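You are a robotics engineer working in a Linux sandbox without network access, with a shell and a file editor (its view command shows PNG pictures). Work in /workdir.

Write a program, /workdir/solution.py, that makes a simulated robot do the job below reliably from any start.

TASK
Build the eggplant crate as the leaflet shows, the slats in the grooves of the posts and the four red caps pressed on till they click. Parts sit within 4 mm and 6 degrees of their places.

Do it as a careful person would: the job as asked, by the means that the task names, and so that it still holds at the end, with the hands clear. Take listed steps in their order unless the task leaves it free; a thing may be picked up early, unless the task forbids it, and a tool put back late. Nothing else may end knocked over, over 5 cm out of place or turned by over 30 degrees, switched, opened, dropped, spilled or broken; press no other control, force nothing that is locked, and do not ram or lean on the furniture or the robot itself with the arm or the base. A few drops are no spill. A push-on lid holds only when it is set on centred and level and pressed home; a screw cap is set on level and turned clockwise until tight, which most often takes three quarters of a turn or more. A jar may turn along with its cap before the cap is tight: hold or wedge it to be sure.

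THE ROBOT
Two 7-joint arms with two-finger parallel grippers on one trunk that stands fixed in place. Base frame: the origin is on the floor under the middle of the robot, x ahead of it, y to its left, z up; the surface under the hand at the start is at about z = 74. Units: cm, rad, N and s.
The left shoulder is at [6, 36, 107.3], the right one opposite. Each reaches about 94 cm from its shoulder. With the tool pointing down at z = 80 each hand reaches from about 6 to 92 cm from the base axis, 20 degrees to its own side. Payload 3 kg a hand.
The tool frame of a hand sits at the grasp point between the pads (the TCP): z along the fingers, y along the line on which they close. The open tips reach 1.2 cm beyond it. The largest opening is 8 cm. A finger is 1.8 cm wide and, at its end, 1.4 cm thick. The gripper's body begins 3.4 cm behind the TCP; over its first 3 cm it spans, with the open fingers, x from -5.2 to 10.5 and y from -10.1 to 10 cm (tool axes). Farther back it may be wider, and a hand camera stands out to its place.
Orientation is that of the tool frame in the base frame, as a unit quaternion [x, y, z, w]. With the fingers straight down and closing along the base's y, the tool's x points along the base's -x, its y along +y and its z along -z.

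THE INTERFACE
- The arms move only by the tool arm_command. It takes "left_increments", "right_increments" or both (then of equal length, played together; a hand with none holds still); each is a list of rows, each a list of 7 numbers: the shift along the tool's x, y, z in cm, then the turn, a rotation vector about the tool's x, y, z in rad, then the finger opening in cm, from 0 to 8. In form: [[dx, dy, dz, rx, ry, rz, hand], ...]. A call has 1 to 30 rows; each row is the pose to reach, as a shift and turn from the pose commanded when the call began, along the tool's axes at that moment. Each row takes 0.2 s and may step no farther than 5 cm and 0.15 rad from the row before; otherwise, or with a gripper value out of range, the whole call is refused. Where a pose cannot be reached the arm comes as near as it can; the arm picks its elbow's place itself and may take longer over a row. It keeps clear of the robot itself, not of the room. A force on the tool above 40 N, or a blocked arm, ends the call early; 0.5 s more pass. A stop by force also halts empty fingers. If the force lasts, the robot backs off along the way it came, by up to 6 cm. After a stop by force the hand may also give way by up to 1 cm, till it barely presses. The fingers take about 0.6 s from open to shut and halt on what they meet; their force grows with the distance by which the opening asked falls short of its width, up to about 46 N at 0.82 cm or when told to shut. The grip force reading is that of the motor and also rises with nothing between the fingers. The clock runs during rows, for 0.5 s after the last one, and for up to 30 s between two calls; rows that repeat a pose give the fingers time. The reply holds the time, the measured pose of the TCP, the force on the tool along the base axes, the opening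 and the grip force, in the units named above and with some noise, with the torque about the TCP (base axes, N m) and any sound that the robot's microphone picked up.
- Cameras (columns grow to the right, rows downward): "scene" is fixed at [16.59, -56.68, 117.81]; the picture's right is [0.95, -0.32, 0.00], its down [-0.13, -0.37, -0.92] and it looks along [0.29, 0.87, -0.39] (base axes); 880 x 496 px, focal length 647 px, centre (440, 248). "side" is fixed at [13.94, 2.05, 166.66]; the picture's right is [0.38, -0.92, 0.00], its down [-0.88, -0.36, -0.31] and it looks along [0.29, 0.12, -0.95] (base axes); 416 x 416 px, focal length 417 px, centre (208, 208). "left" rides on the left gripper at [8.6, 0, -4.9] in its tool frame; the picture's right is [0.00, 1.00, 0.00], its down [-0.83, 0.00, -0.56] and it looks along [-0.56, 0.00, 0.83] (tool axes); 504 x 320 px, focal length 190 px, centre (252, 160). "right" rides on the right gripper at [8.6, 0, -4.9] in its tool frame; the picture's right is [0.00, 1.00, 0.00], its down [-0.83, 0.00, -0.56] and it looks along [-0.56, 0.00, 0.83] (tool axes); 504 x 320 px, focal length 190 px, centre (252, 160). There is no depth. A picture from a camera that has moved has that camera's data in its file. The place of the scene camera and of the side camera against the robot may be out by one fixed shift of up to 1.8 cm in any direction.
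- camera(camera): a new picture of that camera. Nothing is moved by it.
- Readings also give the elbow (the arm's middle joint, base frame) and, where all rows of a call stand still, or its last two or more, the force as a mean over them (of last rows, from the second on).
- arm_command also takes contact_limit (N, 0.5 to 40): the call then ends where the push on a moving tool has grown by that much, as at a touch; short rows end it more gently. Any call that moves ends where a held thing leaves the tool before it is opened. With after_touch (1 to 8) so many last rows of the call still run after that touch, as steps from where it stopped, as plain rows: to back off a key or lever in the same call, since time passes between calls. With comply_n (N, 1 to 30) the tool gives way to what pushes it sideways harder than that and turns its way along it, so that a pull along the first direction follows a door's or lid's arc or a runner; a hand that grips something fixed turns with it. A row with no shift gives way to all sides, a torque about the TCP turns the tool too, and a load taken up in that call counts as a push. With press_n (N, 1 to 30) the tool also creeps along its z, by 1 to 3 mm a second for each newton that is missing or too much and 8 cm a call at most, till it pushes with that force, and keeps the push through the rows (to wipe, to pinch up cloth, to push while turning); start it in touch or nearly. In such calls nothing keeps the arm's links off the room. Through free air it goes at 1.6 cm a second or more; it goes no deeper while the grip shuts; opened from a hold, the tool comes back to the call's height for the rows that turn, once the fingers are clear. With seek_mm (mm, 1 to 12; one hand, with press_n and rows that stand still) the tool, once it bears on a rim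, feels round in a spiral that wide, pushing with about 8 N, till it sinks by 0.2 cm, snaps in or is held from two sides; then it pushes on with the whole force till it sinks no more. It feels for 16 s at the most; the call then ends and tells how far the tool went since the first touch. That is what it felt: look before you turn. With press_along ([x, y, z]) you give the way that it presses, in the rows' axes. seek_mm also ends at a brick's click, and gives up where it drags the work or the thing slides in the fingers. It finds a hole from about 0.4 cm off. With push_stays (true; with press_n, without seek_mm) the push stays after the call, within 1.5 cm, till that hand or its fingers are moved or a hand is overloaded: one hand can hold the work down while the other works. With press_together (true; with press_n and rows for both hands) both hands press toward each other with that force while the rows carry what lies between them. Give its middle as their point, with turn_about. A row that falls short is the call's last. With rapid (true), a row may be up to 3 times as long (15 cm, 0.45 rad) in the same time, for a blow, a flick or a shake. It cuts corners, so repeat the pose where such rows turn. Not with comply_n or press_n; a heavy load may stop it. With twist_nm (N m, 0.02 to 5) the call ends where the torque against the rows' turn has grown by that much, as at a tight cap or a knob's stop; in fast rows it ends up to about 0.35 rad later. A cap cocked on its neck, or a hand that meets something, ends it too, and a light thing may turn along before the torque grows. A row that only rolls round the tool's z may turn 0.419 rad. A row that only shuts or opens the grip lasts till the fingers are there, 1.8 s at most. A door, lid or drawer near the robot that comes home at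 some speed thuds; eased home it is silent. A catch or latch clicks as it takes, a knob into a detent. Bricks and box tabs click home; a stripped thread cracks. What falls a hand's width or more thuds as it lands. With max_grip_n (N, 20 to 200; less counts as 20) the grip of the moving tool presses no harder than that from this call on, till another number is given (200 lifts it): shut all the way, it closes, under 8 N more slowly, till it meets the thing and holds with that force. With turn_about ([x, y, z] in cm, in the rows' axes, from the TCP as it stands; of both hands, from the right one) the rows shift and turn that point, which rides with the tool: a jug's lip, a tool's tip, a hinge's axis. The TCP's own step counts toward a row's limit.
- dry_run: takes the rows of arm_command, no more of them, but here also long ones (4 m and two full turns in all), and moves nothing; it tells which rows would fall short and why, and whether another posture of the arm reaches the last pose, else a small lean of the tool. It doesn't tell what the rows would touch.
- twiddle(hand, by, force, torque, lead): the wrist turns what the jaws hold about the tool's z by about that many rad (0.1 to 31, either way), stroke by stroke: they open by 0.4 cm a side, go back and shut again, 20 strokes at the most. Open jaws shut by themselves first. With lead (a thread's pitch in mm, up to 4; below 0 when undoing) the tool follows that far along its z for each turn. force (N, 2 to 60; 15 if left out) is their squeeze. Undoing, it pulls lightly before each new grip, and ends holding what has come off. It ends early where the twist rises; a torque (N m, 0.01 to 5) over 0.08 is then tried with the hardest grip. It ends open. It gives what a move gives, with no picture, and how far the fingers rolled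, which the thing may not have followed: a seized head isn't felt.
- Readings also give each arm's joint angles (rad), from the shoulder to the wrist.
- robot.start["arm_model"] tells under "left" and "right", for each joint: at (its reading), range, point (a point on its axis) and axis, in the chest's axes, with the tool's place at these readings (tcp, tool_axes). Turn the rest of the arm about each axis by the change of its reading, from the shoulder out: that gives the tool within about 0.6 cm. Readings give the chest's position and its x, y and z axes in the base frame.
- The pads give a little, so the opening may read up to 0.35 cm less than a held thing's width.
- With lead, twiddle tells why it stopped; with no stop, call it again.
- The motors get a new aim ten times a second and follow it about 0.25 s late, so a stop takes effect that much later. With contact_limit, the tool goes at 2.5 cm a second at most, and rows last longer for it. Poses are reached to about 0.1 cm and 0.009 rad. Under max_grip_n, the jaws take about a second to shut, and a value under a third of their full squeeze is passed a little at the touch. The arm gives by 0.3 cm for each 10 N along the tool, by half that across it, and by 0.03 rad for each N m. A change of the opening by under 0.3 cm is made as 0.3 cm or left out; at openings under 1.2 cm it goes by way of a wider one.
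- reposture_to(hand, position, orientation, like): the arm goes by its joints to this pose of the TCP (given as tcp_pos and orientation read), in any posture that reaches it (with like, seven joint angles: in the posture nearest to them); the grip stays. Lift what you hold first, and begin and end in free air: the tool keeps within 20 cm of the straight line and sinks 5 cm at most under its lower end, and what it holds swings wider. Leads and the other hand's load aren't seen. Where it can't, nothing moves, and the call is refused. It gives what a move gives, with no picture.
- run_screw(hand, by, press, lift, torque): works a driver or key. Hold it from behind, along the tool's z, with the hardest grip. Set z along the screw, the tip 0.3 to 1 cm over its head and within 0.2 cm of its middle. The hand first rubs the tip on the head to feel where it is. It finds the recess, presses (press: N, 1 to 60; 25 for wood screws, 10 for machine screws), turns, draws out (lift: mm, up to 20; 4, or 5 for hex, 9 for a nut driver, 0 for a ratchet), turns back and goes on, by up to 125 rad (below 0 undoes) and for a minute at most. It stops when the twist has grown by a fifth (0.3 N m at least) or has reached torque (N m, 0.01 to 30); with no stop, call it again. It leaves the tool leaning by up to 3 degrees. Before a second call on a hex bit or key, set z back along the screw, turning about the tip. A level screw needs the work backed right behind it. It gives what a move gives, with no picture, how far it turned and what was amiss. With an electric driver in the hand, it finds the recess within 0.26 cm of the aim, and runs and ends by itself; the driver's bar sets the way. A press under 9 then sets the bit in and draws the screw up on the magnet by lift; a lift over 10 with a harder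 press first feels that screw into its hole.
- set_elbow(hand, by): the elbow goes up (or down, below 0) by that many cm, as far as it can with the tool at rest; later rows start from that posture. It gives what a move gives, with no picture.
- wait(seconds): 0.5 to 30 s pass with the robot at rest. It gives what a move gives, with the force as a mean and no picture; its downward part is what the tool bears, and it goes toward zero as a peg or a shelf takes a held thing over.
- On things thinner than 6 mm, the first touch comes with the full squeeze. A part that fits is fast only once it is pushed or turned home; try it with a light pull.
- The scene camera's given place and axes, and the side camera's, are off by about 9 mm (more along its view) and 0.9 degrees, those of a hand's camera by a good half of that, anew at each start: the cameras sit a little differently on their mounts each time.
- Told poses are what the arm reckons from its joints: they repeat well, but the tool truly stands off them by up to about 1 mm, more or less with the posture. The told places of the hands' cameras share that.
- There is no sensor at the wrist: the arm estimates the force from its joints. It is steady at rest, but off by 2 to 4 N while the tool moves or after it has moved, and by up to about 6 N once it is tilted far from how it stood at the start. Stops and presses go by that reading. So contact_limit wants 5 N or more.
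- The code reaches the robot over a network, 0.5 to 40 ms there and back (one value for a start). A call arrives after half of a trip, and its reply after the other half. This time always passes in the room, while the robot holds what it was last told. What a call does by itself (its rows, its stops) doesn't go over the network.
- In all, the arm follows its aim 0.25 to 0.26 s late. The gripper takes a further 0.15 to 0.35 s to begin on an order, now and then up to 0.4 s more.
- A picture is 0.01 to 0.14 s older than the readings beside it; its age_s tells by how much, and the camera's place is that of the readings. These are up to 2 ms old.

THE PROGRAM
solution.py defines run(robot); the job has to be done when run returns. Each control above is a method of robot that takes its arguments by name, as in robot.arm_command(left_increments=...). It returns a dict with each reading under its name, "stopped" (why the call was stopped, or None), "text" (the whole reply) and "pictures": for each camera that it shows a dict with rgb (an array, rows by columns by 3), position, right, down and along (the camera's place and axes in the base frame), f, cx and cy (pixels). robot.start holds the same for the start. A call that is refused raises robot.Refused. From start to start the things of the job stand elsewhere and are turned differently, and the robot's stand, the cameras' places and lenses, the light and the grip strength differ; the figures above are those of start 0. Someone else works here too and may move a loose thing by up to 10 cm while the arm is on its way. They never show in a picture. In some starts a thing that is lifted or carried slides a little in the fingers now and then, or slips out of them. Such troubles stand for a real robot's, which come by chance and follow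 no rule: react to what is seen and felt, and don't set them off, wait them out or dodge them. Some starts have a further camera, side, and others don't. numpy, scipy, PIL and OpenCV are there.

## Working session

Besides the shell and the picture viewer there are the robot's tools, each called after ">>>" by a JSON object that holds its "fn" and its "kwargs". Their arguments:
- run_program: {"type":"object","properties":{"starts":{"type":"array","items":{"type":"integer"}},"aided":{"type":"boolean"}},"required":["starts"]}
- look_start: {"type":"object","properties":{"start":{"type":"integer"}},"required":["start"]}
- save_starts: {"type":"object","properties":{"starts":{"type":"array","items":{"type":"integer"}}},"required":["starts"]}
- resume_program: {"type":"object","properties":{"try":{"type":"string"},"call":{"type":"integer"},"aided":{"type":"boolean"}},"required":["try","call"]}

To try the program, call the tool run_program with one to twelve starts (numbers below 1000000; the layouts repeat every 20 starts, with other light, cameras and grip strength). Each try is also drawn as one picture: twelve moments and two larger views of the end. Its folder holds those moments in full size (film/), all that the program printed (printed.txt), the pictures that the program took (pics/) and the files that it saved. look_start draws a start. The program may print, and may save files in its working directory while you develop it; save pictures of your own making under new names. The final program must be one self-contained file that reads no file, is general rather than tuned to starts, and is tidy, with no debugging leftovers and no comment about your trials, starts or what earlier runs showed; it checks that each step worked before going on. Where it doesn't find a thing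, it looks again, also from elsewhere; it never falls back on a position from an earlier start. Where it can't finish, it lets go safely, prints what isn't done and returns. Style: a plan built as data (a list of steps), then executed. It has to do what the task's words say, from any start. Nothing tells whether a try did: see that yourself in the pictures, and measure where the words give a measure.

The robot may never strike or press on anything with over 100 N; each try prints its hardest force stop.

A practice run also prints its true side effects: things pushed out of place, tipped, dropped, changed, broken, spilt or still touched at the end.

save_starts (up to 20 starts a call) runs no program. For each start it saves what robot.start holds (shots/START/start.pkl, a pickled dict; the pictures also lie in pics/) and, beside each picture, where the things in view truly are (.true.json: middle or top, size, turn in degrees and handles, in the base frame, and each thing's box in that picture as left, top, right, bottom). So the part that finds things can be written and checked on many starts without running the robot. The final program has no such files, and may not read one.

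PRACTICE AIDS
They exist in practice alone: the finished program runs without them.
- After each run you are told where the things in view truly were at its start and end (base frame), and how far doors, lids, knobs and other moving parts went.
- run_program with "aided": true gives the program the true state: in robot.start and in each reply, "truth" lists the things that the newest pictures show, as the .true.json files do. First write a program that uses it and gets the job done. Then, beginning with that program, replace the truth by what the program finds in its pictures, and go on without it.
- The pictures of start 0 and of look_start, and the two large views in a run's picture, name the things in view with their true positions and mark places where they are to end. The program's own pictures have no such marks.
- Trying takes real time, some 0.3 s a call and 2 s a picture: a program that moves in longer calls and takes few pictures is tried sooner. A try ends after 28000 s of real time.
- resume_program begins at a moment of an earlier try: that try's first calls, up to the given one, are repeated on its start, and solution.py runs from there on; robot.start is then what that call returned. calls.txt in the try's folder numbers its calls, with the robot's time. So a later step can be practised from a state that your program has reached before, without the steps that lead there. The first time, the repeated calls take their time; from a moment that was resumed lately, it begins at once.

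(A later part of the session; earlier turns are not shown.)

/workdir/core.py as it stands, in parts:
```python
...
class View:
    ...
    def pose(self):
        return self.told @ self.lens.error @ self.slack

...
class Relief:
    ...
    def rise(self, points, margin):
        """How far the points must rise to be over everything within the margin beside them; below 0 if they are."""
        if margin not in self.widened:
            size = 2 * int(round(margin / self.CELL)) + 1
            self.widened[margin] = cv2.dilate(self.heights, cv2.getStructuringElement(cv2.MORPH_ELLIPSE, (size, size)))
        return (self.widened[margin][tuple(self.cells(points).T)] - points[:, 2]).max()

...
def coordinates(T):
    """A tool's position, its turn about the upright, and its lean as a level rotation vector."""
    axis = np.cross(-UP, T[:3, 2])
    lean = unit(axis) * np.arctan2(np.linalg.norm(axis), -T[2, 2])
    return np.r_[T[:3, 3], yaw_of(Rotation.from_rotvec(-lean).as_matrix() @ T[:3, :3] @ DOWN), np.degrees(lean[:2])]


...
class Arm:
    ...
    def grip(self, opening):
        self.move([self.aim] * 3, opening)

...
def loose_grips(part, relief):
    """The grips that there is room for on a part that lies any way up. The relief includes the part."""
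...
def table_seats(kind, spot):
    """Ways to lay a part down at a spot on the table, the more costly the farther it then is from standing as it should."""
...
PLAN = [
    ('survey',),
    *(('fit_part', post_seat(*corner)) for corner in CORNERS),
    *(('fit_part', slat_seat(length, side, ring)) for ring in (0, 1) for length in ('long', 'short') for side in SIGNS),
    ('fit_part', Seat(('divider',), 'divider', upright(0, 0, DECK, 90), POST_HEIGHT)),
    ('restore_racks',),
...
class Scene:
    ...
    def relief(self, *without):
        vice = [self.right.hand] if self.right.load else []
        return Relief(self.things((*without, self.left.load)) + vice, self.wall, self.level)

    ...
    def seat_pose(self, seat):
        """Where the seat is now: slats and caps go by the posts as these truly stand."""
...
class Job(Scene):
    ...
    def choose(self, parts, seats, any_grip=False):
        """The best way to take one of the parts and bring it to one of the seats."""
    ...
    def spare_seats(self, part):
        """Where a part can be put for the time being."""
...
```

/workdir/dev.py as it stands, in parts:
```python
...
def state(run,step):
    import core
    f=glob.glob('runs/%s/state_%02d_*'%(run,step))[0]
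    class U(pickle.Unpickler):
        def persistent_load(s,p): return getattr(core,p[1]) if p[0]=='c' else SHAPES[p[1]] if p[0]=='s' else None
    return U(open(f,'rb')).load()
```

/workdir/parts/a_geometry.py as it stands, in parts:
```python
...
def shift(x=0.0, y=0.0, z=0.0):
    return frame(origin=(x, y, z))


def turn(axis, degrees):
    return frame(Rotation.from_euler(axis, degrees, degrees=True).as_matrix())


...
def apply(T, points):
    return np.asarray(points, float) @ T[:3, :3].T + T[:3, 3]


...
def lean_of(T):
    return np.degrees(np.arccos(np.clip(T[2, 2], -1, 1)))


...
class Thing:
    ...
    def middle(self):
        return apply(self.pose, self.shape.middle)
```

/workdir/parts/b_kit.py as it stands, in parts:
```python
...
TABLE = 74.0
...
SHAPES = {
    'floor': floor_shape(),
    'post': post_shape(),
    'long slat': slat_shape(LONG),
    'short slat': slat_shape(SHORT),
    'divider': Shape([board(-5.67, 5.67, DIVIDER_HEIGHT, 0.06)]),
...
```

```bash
        if not arm.move(line(arm.aim, above, 1.0) + [above] + line(above, lowest, 0.5), contact_limit=8):
            if not grip.shallow or arm.pose[2, 3] > goal[2, 3] + 0.15:
                raise Trouble(f'the fingers met something beside the {thing.kind}')
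            arm.go(raised(arm.aim, 0.06))
        error = untwist(inv(arm.pose) @ thing.pose @ grip.approach)
        arm.grip(0)
        if arm.width < 0.45 or (grip.firm and abs(arm.width - grip.width) > 0.35):
            arm.grip(grip.opening)
            raise Trouble(f'the fingers missed the {thing.kind}')
        self.misses.pop()
        return twist(error * (1, 0, 1, 0, 1, 0)) @ inv(grip.tool)

    def take(self, part, grip):
        arm = self.left
        arm.hold = self.grasp(part, grip)
        arm.load, self.firm = part, grip.firm
        self.base.pop(part, None)
        self.seated = {name: other for name, other in self.seated.items() if other is not part}
        if self.right.load:
            self.right.load = None
            self.right.grip(2.6)
            self.right.go(VICE @ shift(z=-12), 2.0)
            self.right.trail = [PARKED]
            self.right.retrace()
        arm.go(raised(arm.aim, 2.5), 0.6)

    def let_go(self):
        arm = self.left
        arm.load = None
        arm.grip(min(round(arm.width, 1) + 1.2, 8))
        arm.go(raised(arm.aim, 6), 1.5)

    def lower_into(self, seat, twirl):
        """Lowers the load into its seat. False if it stuck on the way."""
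        arm, base = self.left, self.fixtures[seat.base or 'floor']

        def put():
            return self.seat_pose(seat) @ twirl @ inv(arm.hold)

        ways = self.ways_round(arm.aim, put()) if seat.kind != 'post' else ()
        arm.travel(raised(put(), seat.entry + 1.2), self.relief(), ways=ways, onward=seat.entry + 1.2 - seat.may_fall)
        if not self.right.trail:
            self.watch()
        own, side = arm.look(), self.right.look()
        if seat.base:
            self.track([own], base)
            fit([side], [Group(self.with_contents(base), RIGID)], self.things(), (3, 2), self.right.lens)
            fit([own, side], [Group([self.seated[name]], IN_SOCKET) for name in seat.posts], self.things(), (2, 2))
        self.measure_load(own, side, self.firm)
        _, height = seat.release(self.relief(), put(), arm.width + 1.2)
        arm.go(arm.true_to(raised(put(), max(seat.entry, height) + 0.3)), 0.5)
        goal = arm.true_to(raised(put(), height))
        over, within = raised(goal, max(seat.entry - height, 0) + 0.25), raised(goal, max(seat.entry - height - 0.6, 0))
        arm.move(line(arm.aim, over) + line(over, within, 0.15) + line(within, goal, 0.5), contact_limit=7)
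        if not seat.base or arm.pose[2, 3] - goal[2, 3] < (0.55 if seat.kind == 'cap' else 0.4):
            return True
        arm.go(raised(over, 1), 0.5)
        return False

    def press_home(self):
        """Presses the held cap down till it clicks."""
        arm = self.left
        if not arm.heard:
            arm.move([arm.aim] * 10, press_n=30, press_along=list(map(float, -arm.aim[2, :3])))
        return bool(arm.heard)

    def set_in(self, seat, twirl):
        """Puts the load in the seat, and checks that it stays there."""
        arm, part = self.left, self.left.load
        if not any(self.lower_into(seat, twirl) for _ in range(3)):
            raise Trouble(f'the {seat.kind} does not go in')
        if seat.kind == 'cap' and seat.base and not self.press_home():
            raise Trouble('the cap did not click')
        self.let_go()
        part.pose = self.seat_pose(seat) @ twirl
        if not seat.base:
            self.take_stock()
            return
        views, base = [arm.look(), self.right.look()], self.fixtures[seat.base]
        self.track(views, base)
        if self.best_of(views, [part], [self.seat_pose(seat) @ twirl], FREE) < 0.6 or (seat in SEATS and not self.sits_in(part, seat)):
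            raise Trouble(f'the {seat.kind} does not sit right')
        self.base[part] = base
        if seat in SEATS:
            self.seated[seat.name] = part
        else:
            twirl = twirl if part.kind == 'post' else np.eye(4)
        self.best_of(views, [part], [self.seat_pose(seat) @ twirl], IN_SOCKET if seat in SEATS else IN_RACK)

    def hand_over(self, seat, twirl):
        """Gives the load to the right hand, which turns it on edge."""
        left, right, part = self.left, self.right, self.left.load
        right.retrace()
        left.travel(seat.pose @ twirl @ inv(left.hold), self.relief(), ways=self.ways_round(left.aim, seat.pose))
        right.go(seat.tool @ shift(z=-12))
        self.measure_load(left.look(), right.look(), self.firm)
        left.go(left.true_to(seat.pose @ twirl @ inv(left.hold)), 1.0)
        right.go(seat.tool @ shift(z=-4), 2.0, opening=2.6)
        if not right.go(right.true_to(seat.tool), 0.5, contact_limit=8):
            raise Trouble(f'the right hand met the {part.kind}')
        right.grip(0)
        if abs(right.width - 0.7) > 0.3:
            right.grip(2.6)
            raise Trouble(f'the right hand missed the {part.kind}')
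        right.load, right.hold = part, inv(seat.tool) @ seat.pose @ twirl
        self.let_go()
        right.go(VICE)

    def bring(self, choice):
        if not self.left.load:
            self.take(choice.part, choice.grip)
        (self.hand_over if isinstance(choice.seat, Vice) else self.set_in)(choice.seat, choice.twirl)

    # ---- making room

    def slide(self, thing, goals):
        """Slides a rack over the table, or the divider along its slot, to the first of the goals for which the hand has room."""
        arm = self.left
        here, there = self.relief(*[thing][thing.kind in RACKS:]), self.relief(*self.with_contents(thing))

        def cost(grip, pose, relief):
            return tightness(relief, apply(pose @ grip.tool, hand_skin(grip.opening))) + strain(arm, pose @ grip.tool, 10)

        grips = [(grip.cost + cost(grip, thing.pose, here), grip) for grip in GRIPS[thing.kind]]
        grips = [(first, grip) for first, grip in grips if first < np.inf]
        for goal in goals if grips else ():
            total, grip = min(((first + cost(grip, goal, there), grip) for first, grip in grips), key=lambda option: option[0])
            if total < np.inf:
                start, step = thing.pose, inv(thing.pose) @ goal
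                hold = self.grasp(thing, grip)
                if thing.kind in RACKS:
                    self.homes.setdefault(thing, start)
                arm.go(arm.true_to(thing.pose @ step @ inv(hold)), 0.4, contact_limit=15)
                Group(self.with_contents(thing), RIGID).move_to(arm.pose @ hold)
                self.let_go()
                self.track([arm.look()], self.base.get(thing, thing))
                return True
        return False

    def shift_divider(self, parts, seat, limit):
        """Slides the divider half out of its slot, for it stands in the hand's way to the short slats."""
        rack = self.fixtures['short rack']
        for divider in [part for part in self.with_contents(rack) if part.kind == 'divider' and seat.kind == 'short slat']:
            start, relief, options = divider.pose, self.relief(rack, divider), []
            for x in (-4.6, 4.6):
                divider.pose = start @ shift(*(inv(start) @ rack.pose @ (x, 0, 0, 1))[:1])
                if relief.rise(apply(divider.pose, divider.shape.points), 0.5) < 0:
                    costs = [self.choose([part], [seat]).cost for part in parts]
                    options += [(np.minimum(costs, 20).sum(), divider.pose)] * int(min(costs) < limit - 1)
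            divider.pose = start
            return self.slide(divider, [goal for _, goal in sorted(options, key=lambda option: option[0])])
        return False

    def shift_rack(self, rack, kind):
        """Slides the rack a little, to where the hand has room to take the parts of this kind."""
        arm, things = self.left, self.with_contents(rack)
        relief, foot, options = self.relief(*things), rack.shape.points + 0.2 * UP, []
        for x, y, yaw in itertools.product(range(-6, 7, 2), range(-7, 8), (0, -10, 10, -20, 20)):
            way = [shift(k * x, k * y) @ rack.pose @ turn('z', k * yaw) for k in (0.5, 1)]
            if all(relief.rise(apply(T, foot), 0.5) < 0 < relief.wall_gap(apply(T, foot)) - 0.5 for T in way):
                options.append((np.hypot(x, y) + 0.12 * abs(yaw), way[-1]))

        def within_reach(goal):
            def roomy(tool):
                return tightness(relief, apply(tool, hand_skin(1.9))) == 0 and arm.ease(tool) > 0.2
            places = [goal @ inv(rack.pose) @ part.pose for part in things if part.kind == kind]
            return sum(any(roomy(place @ grip.tool) for grip in GRIPS[kind] if grip.cost < 0.6) for place in places)

        goals, now = [goal for _, goal in sorted(options, key=lambda option: option[0])], within_reach(rack.pose)
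        counts = sorted({sum(part.kind == kind for part in things), now + 1}, reverse=True)
        return self.slide(rack, (goal for count in counts if count > now for goal in goals if within_reach(goal) >= count))

    def tidy(self, seat):
        """Takes a stray part to the seat, back to its rack, or a step nearer to that. False if none can be taken."""
        for part in sorted(filter(self.astray, self.parts), key=lambda part: -part.middle[2]):
            choice = self.choose([part], [seat] * (part.kind == seat.kind) + self.spare_seats(part), any_grip=True)
            if choice.part:
                self.bring(choice)
                return True
        return False

    # ---- the steps

    def fit_part(self, seat):
        for _ in range(10):
            if seat.name in self.seated:
                return
            if self.tidy(seat):
                continue
            parts = [part for part in self.parts if part.kind == seat.kind and part not in self.seated.values() and not self.astray(part)]
            choice = self.choose(parts, [seat])
            if choice.cost > 7 and parts and seat.kind.endswith('slat'):
                if self.shift_divider(parts, seat, choice.cost) or self.shift_rack(self.base[parts[0]], seat.kind):
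                    continue
            if not choice.part and parts:
                choice = self.choose(parts[:1], [seat] + self.spare_seats(parts[0]), any_grip=True)
            if not choice.part:
                break
            self.bring(choice)
        if seat.name not in self.seated:
            raise Trouble(f'no {seat.kind} can be brought to its place')

    def restore_racks(self):
        for rack, home in self.homes.items():
            distance, angle = apart(rack.pose, home)
            if distance > 2.5 or angle > 15:
                self.slide(rack, [home])

    def clear_hands(self):
        self.right.retrace()
        self.left.travel(tool_pose(42, 25, 106), self.relief(), 8)

    def recover(self):
        """After a mishap: puts down what the left hand still holds, and looks at everything again."""
        arm, part = self.left, self.left.load
        if part:
            arm.go(raised(arm.aim, 3), 1.0)
            self.right.retrace()
            grip = Grip(inv(arm.hold), np.eye(4), arm.width, arm.width + 1.2, 0, self.firm)
            seats = [seat for seat in self.spare_seats(part) if not (self.firm and isinstance(seat, Vice))]
            choice = self.destination(part, grip, seats, self.relief())
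            if not choice.part:
                raise Trouble(f'there is no place to put the {part.kind}')
            self.bring(choice)
        if self.surveyed:
            self.take_stock()


def run(robot):
    job = Job(robot)
    for mishaps in range(MAX_MISHAPS):
        try:
            if mishaps:
                job.recover()
            for name, *arguments in PLAN:
                getattr(job, name)(*arguments)
            return
        except Trouble as trouble:
            print('Mishap:', trouble)


MAX_MISHAPS = 8
E
python - <<'E'
from ed import sub
sub('parts/a_geometry.py',("from contextlib","from collections import namedtuple\nfrom contextlib"))
sub('hooks.py',
("""        def call(**kw):
            r=getattr(s.robot,name)(**kw);""","""        def call(**kw):
            drop=name=='arm_command' and ARMED[0] is not None and 'left_increments' in kw
            if drop:
                rows=kw['left_increments'];k=int(ARMED[0]*(len(rows)-2));ARMED[0]=None;rows=[list(x) for x in rows[:k+3]]
                for x in rows[k:]: x[6]=JOB[0].left.width+0.45
                kw=dict(kw,left_increments=rows)
            r=getattr(s.robot,name)(**kw)
            if drop: r=dict(r,text=r['text']+'\\nINJECTED: the held thing left the tool',left_grip_width=r['left_grip_width'])
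            """),
("REC=[None]\n","""REC=[None];ARMED=[None];DROPS=dict(p={},most=0,salt=0);RNG=[None]
_follow=Arm.follow
def follow(self,route,opening=None):
    if self.load and self.side=='left' and DROPS['most']>0 and not route[1] and len(route[2])>8 and not JOB[0].__dict__.get('tidying') and RNG[0].random()<DROPS['p'].get(self.load.kind,0):
        DROPS['most']-=1;ARMED[0]=RNG[0].random();say('NOTE drop',self.load.kind,'%.2f'%ARMED[0])
    return _follow(self,route,opening)
Arm.follow=follow
"""),
("""def choose(self,parts,seat):
    t=time.time();r=_choose(self,parts,seat)
    if r[1] is None: say('   choose: none');return r
    g=r[2];say('   choose %.1f'%r[0],r[1].kind,""","""def choose(self,parts,seats,any_grip=False):
    t=time.time();r=_choose(self,parts,seats,any_grip);self.tidying=any_grip
    if r[1] is None: say('   NOTE choose: none' if any_grip else '   choose: none',[(p.kind,P(p.pose)) for p in parts if any_grip]);return r
    g=r[2];say('   NOTE'*any_grip+'   choose %.1f'%r[0],r.seat.name,'w%.1f'%g.width,'rough'*(not g.firm),'shallow'*g.shallow,r[1].kind,"""),
("'grip',P(frame(g.tool[:3,:3]@DOWN,g.tool[:3,3]))","'at',np.round(coordinates(r[1].pose@g.approach),0).astype(int).tolist(),'put',np.round(coordinates(self.seat_pose(r.seat)@r.twirl@g.tool),0).astype(int).tolist()"),
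("""        say('==',name,""","""        if name=='survey' and self.surveyed or name=='fit_part' and a[0].name in self.seated: return
        say('==',name,"""),
("""        try: return f(self,*a,**k)
""","""        try:
            r=f(self,*a,**k)
            if name=='take_stock':
                dump_state(self,'stock_call%d.pkl'%(len(REC[0].tape)+CALL0));say('   NOTE stock: missing',self.missing(),'astray',[(p.kind,p.middle.round(1).tolist(),round(lean_of(p.pose))) for p in self.parts if self.astray(p)])
            return r
"""),
("'shift_divider','slide'}","'shift_divider','slide','recover','hand_over'}"),
("('Thing','Arm','Lens','Chain','Job','Seat','Group')","('Thing','Arm','Lens','Chain','Job','Seat','Group','Vice')"),
("    REC[0]=rec=Recorder(robot)\n","    REC[0]=rec=Recorder(robot);RNG[0]=np.random.default_rng(int(np.sum(robot.start['pictures']['left']['rgb'][::7,::7]))+DROPS['salt'] if robot.start.get('pictures',{}).get('left') else 0)\n"),
(";del PLAN[:RESUME[0]]",""),
("""self.__dict__.update({**NEW,**job.__dict__})
""","""self.__dict__.update({**NEW,**job.__dict__})
"""))
sub('build.py',("""k,c=map(int,re.findall(r'state_(\\d+)_call(\\d+)',extra)[0])""","""k,c=0,int(re.findall(r'call(\\d+)',extra)[0])"""),
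("    else: src+=","    elif '=' in extra: src+='\\n'+extra+'\\n'\n    else: src+="))
E
python build.py hooks.py; python -m pyflakes core.py 2>&1 | head; for s in 1 5 11; do python t30.py 014_start$s 2>&1 | tail -8 | sed 's/np.float64//g'; done
```

```text
python3.13: No module named pyflakes
[222, 224, 226, 228, 230, 233] [('floor', (0.77), 2398), ('short slat', (0.79), 768), ('short slat', (0.21), 1818), ('cap', (0.69), 100)]
short slat 923 2.1 2.5
[((0.76), 2017), ((0.88), 2044), ((0.64), 2006), ((0.62), 2049), ((0.82), 1941), ((0.44), 2406), ((0.66), 2009), ((0.59), 1999), ((0.63), 2007), ((0.68), 2033)]
(37.01 -11.05 74.99|172.6 -1.7 7.7) [ 37.1 -10.8  77.2]
[('short slat', [51.3, 4.7, 78.0], 0), ('short slat', [50.8, 23.8, 78.0], 0), ('short slat', [46.3, -8.4, 77.0], 0), ('short slat', [37.2, -10.7, 77.2], 8)]
[238, 240, 242, 244, 246, 249] [('floor', (0.68), 3143), ('short slat', (0.37), 1827)]
short slat 2830 3.6 13.4
[((0.81), 1936), ((0.82), 1931), ((0.84), 2051), ((0.82), 1931), ((0.78), 2093), ((0.82), 1934), ((0.84), 2080), ((0.83), 2064), ((0.62), 1789), ((0.43), 1971)]
(52.40 22.16 77.18|122.8 8.7 89.7) [54.2 23.4 77.2]
[('short slat', [53.5, 10.4, 78.0], 0), ('short slat', [53.0, 29.5, 78.0], 0), ('short slat', [54.2, 23.4, 77.2], 95), ('short slat', [53.5, 10.4, 82.4], 0)]
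[39, 41, 43, 45, 47, 50] [('leaflet', (0.72), 1062), ('post', (0.34), 787), ('post', (0.36), 1591)]
post 2150 2.1 8.9
[((0.79), 2815), ((0.9), 2172), ((0.84), 2230), ((0.73), 2865), ((0.71), 2674), ((0.74), 2497), ((0.71), 2862), ((0.78), 2505), ((0.73), 2468), ((0.7), 2615)]
(53.35 22.50 77.10|93.8 68.7 7.7) [53.6 26.3 78.6]
post 1865 2.1 7.2
[((0.86), 1816), ((0.9), 1696), ((0.9), 1723), ((0.69), 2272), ((0.7), 2224), ((0.79), 1950), ((0.78), 1933), ((0.75), 2048), ((0.75), 2041), ((0.82), 1772)]
(54.66 38.61 76.74|-2.5 -0.3 87.7) [54.5 34.5 76.9]
[('corner post', [54.4, 33.1, 77.0], 92), ('corner post', [53.7, 26.3, 78.6], 68), ('corner post', [54.6, 16.2, 80.1], 0), ('corner post', [54.7, 10.8, 80.1], 0)]
```

```bash
cd /workdir; cat > t31.py <<'E'
from dev import *
import sys
rng=np.random.default_rng(int(sys.argv[2]));kind=sys.argv[1]
for n in range(int(sys.argv[3])):
    run=rng.choice(['015_start16','015_start14'])
    step={'post':rng.integers(1,5),'long slat':rng.choice([5,6,9,10]),'short slat':rng.choice([7,8,11,12]),'cap':15}[kind]
    if kind=='cap': run='015_start16'
    j=state(run,step);j.level=TABLE;j.misses=[];seat=PLAN[step][1]
    for p in j.parts:
        if p.kind=='cap': p.shape=SHAPES['cap']
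    part=[p for p in j.parts if p.kind==kind and p not in j.seated.values()][0];j.base.pop(part,None)
    a,b=part.middle,j.seat_pose(seat)[:3,3];rel=j.relief(part)
    for _ in range(5000):
        c=a+(b-a)*rng.random()+rng.normal(0,4,3)
        S=[s for s in table_seats(kind,c[:2]) if lean_of(s.pose)>45];s=S[rng.integers(len(S))]
        part.pose=shift(*c[:2])@turn('z',rng.uniform(0,30))@shift(*-c[:2])@s.pose@s.turns[rng.integers(4)]
        if rel.rise(apply(part.pose,part.shape.points),0)<0.05: break
    t=time.time();g=loose_grips(part,j.relief());t1=time.time();seats=[seat]+j.spare_seats(part);t2=time.time();r=j.choose([part],seats,True)
    print(run[-2:],step,part.middle.round(0).tolist(),round(lean_of(part.pose)),len(g),'%.1f %.1f %.1f'%(t1-t,t2-t1,time.time()-t2),*(('%.1f'%r.cost,r.seat.name,r.seat.cost,'w%.1f'%r.grip.width,np.round(coordinates(part.pose@r.grip.approach)[2:]).tolist(),np.round(coordinates(j.seat_pose(r.seat)@r.twirl@r.grip.tool)).tolist()) if r.part else ['NONE']))
E
(python t31.py 'short slat' 0 8 2>&1 | tail -9; python t31.py 'long slat' 0 5 2>&1 | tail -6) > /tmp/o1 & (python t31.py post 0 8 2>&1 | tail -9;  python t31.py cap 0 6 2>&1 | tail -7) > /tmp/o2; wait; cat /tmp/o1 /tmp/o2 | cut -c1-170
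```

```text
14 8 [61.0, 1.0, 74.0] 90 0 0.2 0.1 0.2 NONE
Traceback (most recent call last):
  File "/workdir/t31.py", line 18, in <module>
    t=time.time();g=loose_grips(part,j.relief());t1=time.time();seats=[seat]+j.spare_seats(part);t2=time.time();r=j.choose([part],seats,True)
                    ~~~~~~~~~~~^^^^^^^^^^^^^^^^^
  File "/workdir/core.py", line 1162, in loose_grips
    rolls = {round(slope - np.clip(slope, -less, less)) for less in (0, 8, 20, 50)}
             ~~~~~^^^^^^^^^^^^^^^^^^^^^^^^^^^^^^^^^^^^^
ValueError: cannot convert float NaN to integer
14 9 [54.0, 17.0, 74.0] 90 0 0.6 0.1 0.6 NONE
14 5 [64.0, 47.0, 74.0] 90 103 0.6 0.1 0.7 NONE
14 9 [59.0, 26.0, 74.0] 90 0 0.6 0.1 0.6 NONE
14 6 [75.0, 13.0, 74.0] 90 9 0.6 0.1 0.6 11.8 right hand 3 w3.4 [76.0, -84.0, -10.0, -1.0] [47.0, 8.0, 100.0, -98.0, -10.0, 1.0]
14 6 [76.0, 18.0, 74.0] 90 0 0.3 0.1 0.4 NONE
16 1 [68.0, 3.0, 75.0] 90 54 0.3 0.2 1.0 9.6 rack 2 w2.4 [76.0, -23.0, 0.0, -0.0] [51.0, 29.0, 81.0, 150.0, -45.0, -78.0]
Traceback (most recent call last):
  File "/workdir/t31.py", line 18, in <module>
    t=time.time();g=loose_grips(part,j.relief());t1=time.time();seats=[seat]+j.spare_seats(part);t2=time.time();r=j.choose([part],seats,True)
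                    ~~~~~~~~~~~^^^^^^^^^^^^^^^^^
  File "/workdir/core.py", line 1162, in loose_grips
    rolls = {round(slope - np.clip(slope, -less, less)) for less in (0, 8, 20, 50)}
             ~~~~~^^^^^^^^^^^^^^^^^^^^^^^^^^^^^^^^^^^^^
ValueError: cannot convert float NaN to integer
16 15 [44.0, -2.0, 75.0] 180 675 0.9 0.0 49.6 20.4 table 20 w3.1 [76.0, -68.0, 9.0, 4.0] [35.0, -12.0, 76.0, -60.0, 9.0, 5.0]
16 15 [69.0, 3.0, 75.0] 180 105 0.5 0.0 2.6 27.0 table 20 w3.1 [76.0, -104.0, 39.0, -10.0] [35.0, -12.0, 76.0, -98.0, 40.0, -6.0]
16 15 [53.0, 4.0, 75.0] 180 170 0.8 0.0 14.4 20.9 table 20 w3.1 [76.0, -62.0, 27.0, 14.0] [35.0, -12.0, 76.0, -60.0, 26.0, 15.0]
16 15 [49.0, -2.0, 76.0] 90 270 0.4 0.0 6.4 8.5 table 0 w3.1 [77.0, -91.0, 60.0, -1.0] [35.0, 1.0, 75.0, -120.0, -26.0, 15.0]
16 15 [50.0, 6.0, 75.0] 180 24 0.6 0.0 2.1 29.0 table 20 w3.1 [76.0, -129.0, 23.0, -19.0] [35.0, -12.0, 76.0, -115.0, 27.0, -13.0]
16 15 [46.0, -9.0, 75.0] 180 675 0.5 0.0 54.2 20.1 table 10 w3.1 [76.0, 120.0, 34.0, 20.0] [34.0, -11.0, 76.0, 120.0, -43.0, -25.0]
```

```bash
cd /workdir && ls && wc -l parts/*.py && cat build.py && cat hooks.py
```

```text
base_exp.py
build.py
core.py
dev.py
ed.py
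exp1.py
fix3.pkl
hooks.py
lg.py
lg.sh
log.txt
mksnap.py
mont.py
old_job.py
parts
pics
replay.py
runs
shots
sm.py
smoke.py
solution.py
src
start0
t1.py
t10.py
t11.py
t12.py
t13.py
t14.py
t15.py
t16.py
t17.py
t18.py
t19.py
t2.py
t20.py
t21.py
t22.py
t23.py
t3.py
t30.py
t31.py
t4.py
t5.py
t6.py
t7.py
t8.py
t9.py
v
  154 parts/a_geometry.py
  140 parts/b_kit.py
  308 parts/c_vision.py
  116 parts/d_search.py
  354 parts/e_arm.py
  192 parts/f_plan.py
  627 parts/g_job.py
 1891 total
import sys,glob
src=''.join(open(f).read() for f in sorted(glob.glob('parts/[a-y]_*.py')))
open('core.py','w').write(src)
for extra in sys.argv[1:]:
    if extra.endswith('.pkl'):
        import zlib,base64,re
        k,c=0,int(re.findall(r'call(\d+)',extra)[0])
        src+='\nRESUME=(%d,%r);CALL0=%d\n'%(k,base64.b64encode(zlib.compress(open(extra,'rb').read())),c)
    elif '=' in extra: src+='\n'+extra+'\n'
    else: src+='\n\n'+open(extra).read()
open('solution.py','w').write(src)
# ---- development hooks
import pickle, time, traceback, io, zlib
LOG=open('log.txt','w')
def say(*a):
    print(*a,file=LOG,flush=True)
def P(T): 
    a=Rotation.from_matrix(T[:3,:3]).as_euler('ZYX',degrees=True)
    return '(%.2f %.2f %.2f|%.1f %.1f %.1f)'%(*T[:3,3],*a)
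def D(T):
    d=untwist(T);return '[%.2f %.2f %.2f|%.1f %.1f %.1f]'%(*d[:3],*np.degrees(d[3:]))
class Recorder:
    def __init__(s,robot): s.robot=robot;s.start=robot.start;s.tape=[];s.Refused=getattr(robot,'Refused',Exception)
    def __getattr__(s,name):
        def call(**kw):
            drop=name=='arm_command' and ARMED[0] is not None and 'left_increments' in kw
            if drop:
                rows=kw['left_increments'];k=int(ARMED[0]*(len(rows)-2));ARMED[0]=None;rows=[list(x) for x in rows[:k+3]]
                for x in rows[k:]: x[6]=JOB[0].left.width+0.45
                kw=dict(kw,left_increments=rows)
            r=getattr(s.robot,name)(**kw)
            if drop: r=dict(r,text=r['text']+'\nINJECTED: the held thing left the tool',left_grip_width=r['left_grip_width'])
            s.tape.append((name,kw,r));return r
        return call
REC=[None];ARMED=[None];DROPS=dict(p={},most=0,salt=0);RNG=[None]
_follow=Arm.follow
def follow(self,route,opening=None):
    if self.load and self.side=='left' and DROPS['most']>0 and not route[1] and len(route[2])>8 and not JOB[0].__dict__.get('tidying') and RNG[0].random()<DROPS['p'].get(self.load.kind,0):
        DROPS['most']-=1;ARMED[0]=RNG[0].random();say('NOTE drop',self.load.kind,'%.2f'%ARMED[0])
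    return _follow(self,route,opening)
Arm.follow=follow
_move=Arm.move
def move(self,poses,opening=None,**kw):
    ok=_move(self,poses,opening,**kw);r=self.reply;s=self.side
    extra=[l for l in r['text'].split('\n') if not l.startswith(('left_','right_','chest','clock','left joints','right joints','hardest','stops so','truth'))]
    say('  #%d %s'%(len(REC[0].tape),s[0]),P(frame(self.pose[:3,:3]@DOWN,self.pose[:3,3])),'err',np.round(self.pose[:3,3]-poses[-1][:3,3],2).tolist(),'w',self.width,'F',r.get(s+'_mean force',r[s+'_ft_force']),'ey %.0f'%r[s+'_elbow'][1],kw or '',' | '.join(extra)[:400])
    return ok
Arm.move=move
_fit=fit
def fit(views,groups,scenery,reaches=(4,3,2,2),lens=None,far=0):
    _fit(views,groups,scenery,reaches,lens,far)
    if QUIET[0]: return
    for g in groups:
        say('     fit #%d'%len(REC[0].tape),g.things[0].kind,len(g.things),'v%d'%len(views),P(g.things[0].pose),'d',D(inv(g.origin)@g.pivot),'sup %.2f %.0f'%support(views,g.things,scenery),'lens '+D(lens.error) if lens else '')
QUIET=[False]
_best=Job.best_of
def best_of(self,views,thing,poses,*a,**k):
    QUIET[0]=True;r=_best(self,views,thing,poses,*a,**k);QUIET[0]=False
    say('     best',thing[0].kind,P(thing[0].pose),'d',D(inv(poses[0])@thing[0].pose),'%.2f'%r);return r
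Job.best_of=best_of
_choose=Job.choose
def choose(self,parts,seats,any_grip=False):
    t=time.time();r=_choose(self,parts,seats,any_grip);self.tidying=any_grip
    if r[1] is None: say('   NOTE choose: none' if any_grip else '   choose: none',[(p.kind,P(p.pose)) for p in parts if any_grip]);return r
    g=r[2];say('   NOTE'*any_grip+'   choose %.1f'%r[0],r.seat.name,'w%.1f'%g.width,'rough'*(not g.firm),'shallow'*g.shallow,r[1].kind,P(r[1].pose),'at',np.round(coordinates(r[1].pose@g.approach),0).astype(int).tolist(),'put',np.round(coordinates(self.seat_pose(r.seat)@r.twirl@g.tool),0).astype(int).tolist(),'open',g.opening,'%.1fs'%(time.time()-t));return r
Job.choose=choose
def wrap_step(name):
    f=getattr(Job,name)
    def g(self,*a,**k):
        if name=='survey' and self.surveyed or name=='fit_part' and a[0].name in self.seated: return
        say('==',name,*[getattr(x,'name',getattr(x,'kind','')) for x in a],'#%d'%len(REC[0].tape),'t %.0f'%(time.time()-T0));JOB[0]=self
        n=[i for i,s in enumerate(PLAN0) if s[0]==name and s==(name,*a)]
        if n and n[0] not in STEP: STEP.append(n[0]);dump_state(self,('/tmp/' if type(REC[0].robot).__name__=='Fake' else '')+'state_%02d_call%d.pkl'%(n[0],len(REC[0].tape)+CALL0))
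        try:
            r=f(self,*a,**k)
            if name=='take_stock':
                dump_state(self,'stock_call%d.pkl'%(len(REC[0].tape)+CALL0));say('   NOTE stock: missing',self.missing(),'astray',[(p.kind,p.middle.round(1).tolist(),round(lean_of(p.pose))) for p in self.parts if self.astray(p)])
            return r
        except Trouble as e: say('!! Trouble in',name,e);raise
    setattr(Job,name,g)
STEP=[];CALL0=0;RESUME=None
class PK(pickle.Pickler):
    def persistent_id(s,o):
        if isinstance(o,type) and o.__name__ in ('Thing','Arm','Lens','Chain','Job','Seat','Group','Vice'): return ('c',o.__name__)
        if isinstance(o,Shape): return ('s',[k for k in SHAPES if SHAPES[k] is o][0])
        if isinstance(o,Recorder): return ('r',0)
        if isinstance(o,View): return ('n',0)
class UP_(pickle.Unpickler):
    def persistent_load(s,p): return globals()[p[1]] if p[0]=='c' else SHAPES[p[1]] if p[0]=='s' else REC[0] if p[0]=='r' else None
def dump_state(job,name):
    with open(name,'wb') as f: PK(f).dump(job)
def load_state(name):
    with open(name,'rb') as f: return UP_(f).load()
NAMES={'floor':'crate floor','post':'corner post','cap':'corner cap'}
_look=Arm.look
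def look(self):
    v=_look(self);r=REC[0].tape[-1][2];j=JOB[0];tr=r.get('truth') if isinstance(r,dict) else None
    if j:
        T=j.things();SNAPS[len(REC[0].tape)]=dict(side=self.side,lens=self.lens.error.copy(),width=self.width,hold=j.left.hold.copy(),load=T.index(j.left.load) if j.left.load else None,other=(self.other.pose,self.other.width),things=[(t.kind,t.pose.copy()) for t in T],wall=j.wall)
    if tr and j and any(t.kind=='cap' for t in j.parts):
        out=[]
        for t in (tr['things'] if isinstance(tr,dict) else tr):
            c=[x for x in j.things() if NAMES.get(x.kind,x.kind)==t['name']]
            if not c: continue
            x=min(c,key=lambda x:np.linalg.norm(x.middle-t['centre']));d=np.array(t['centre'])-x.middle
            if x is j.left.load and self is j.left: out.append('LOAD d%s tilt %s/%.1f'%(np.round(d@v.tool[:3,:3],2).tolist(),t['tilt'],lean_of(x.pose)))
            elif np.linalg.norm(d)>0.45 and x not in (j.left.load,j.right.load) and all(np.linalg.norm(np.subtract(t['centre'],o))>0.5 for o in TOLD): TOLD.append(t['centre']);out.append('OFF %s %s d%s tilt %s'%(t['name'],t['centre'],d.round(1).tolist(),t['tilt']))
        if out: say('     truth #%d'%len(REC[0].tape),'; '.join(out))
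    return v
Arm.look=look
SNAPS={};TOLD=[];PLAN0=list(PLAN);NEW={};JOB=[None];T0=time.time()
for n in {s[0] for s in PLAN}|{'take_stock','shift_rack','shift_divider','slide','recover','hand_over'}: wrap_step(n)
_run=run
def run(robot):
    REC[0]=rec=Recorder(robot);RNG[0]=np.random.default_rng(int(np.sum(robot.start['pictures']['left']['rgb'][::7,::7]))+DROPS['salt'] if robot.start.get('pictures',{}).get('left') else 0)
    if RESUME:
        import base64
        job=UP_(io.BytesIO(zlib.decompress(base64.b64decode(RESUME[1])))).load()
        Job.__init__=lambda self,robot: self.__dict__.update({**NEW,**job.__dict__})
    try: _run(rec)
    except Exception as e:
        say(traceback.format_exc());print('FAILED',repr(e)[:200])
    finally:
        if type(robot).__name__!='Fake':
            def lean(r): return {**r,'pictures':{c:{k:v for k,v in p.items() if k!='rgb'} for c,p in r['pictures'].items()}} if isinstance(r,dict) and r.get('pictures') else r
            with open('tape.pkl','wb') as f: pickle.dump((lean(robot.start),[(n,k,lean(r)) for n,k,r in rec.tape]),f)
            with open('snaps.pkl','wb') as f: pickle.dump(SNAPS,f)
        print('time %.0f'%(time.time()-T0))
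```

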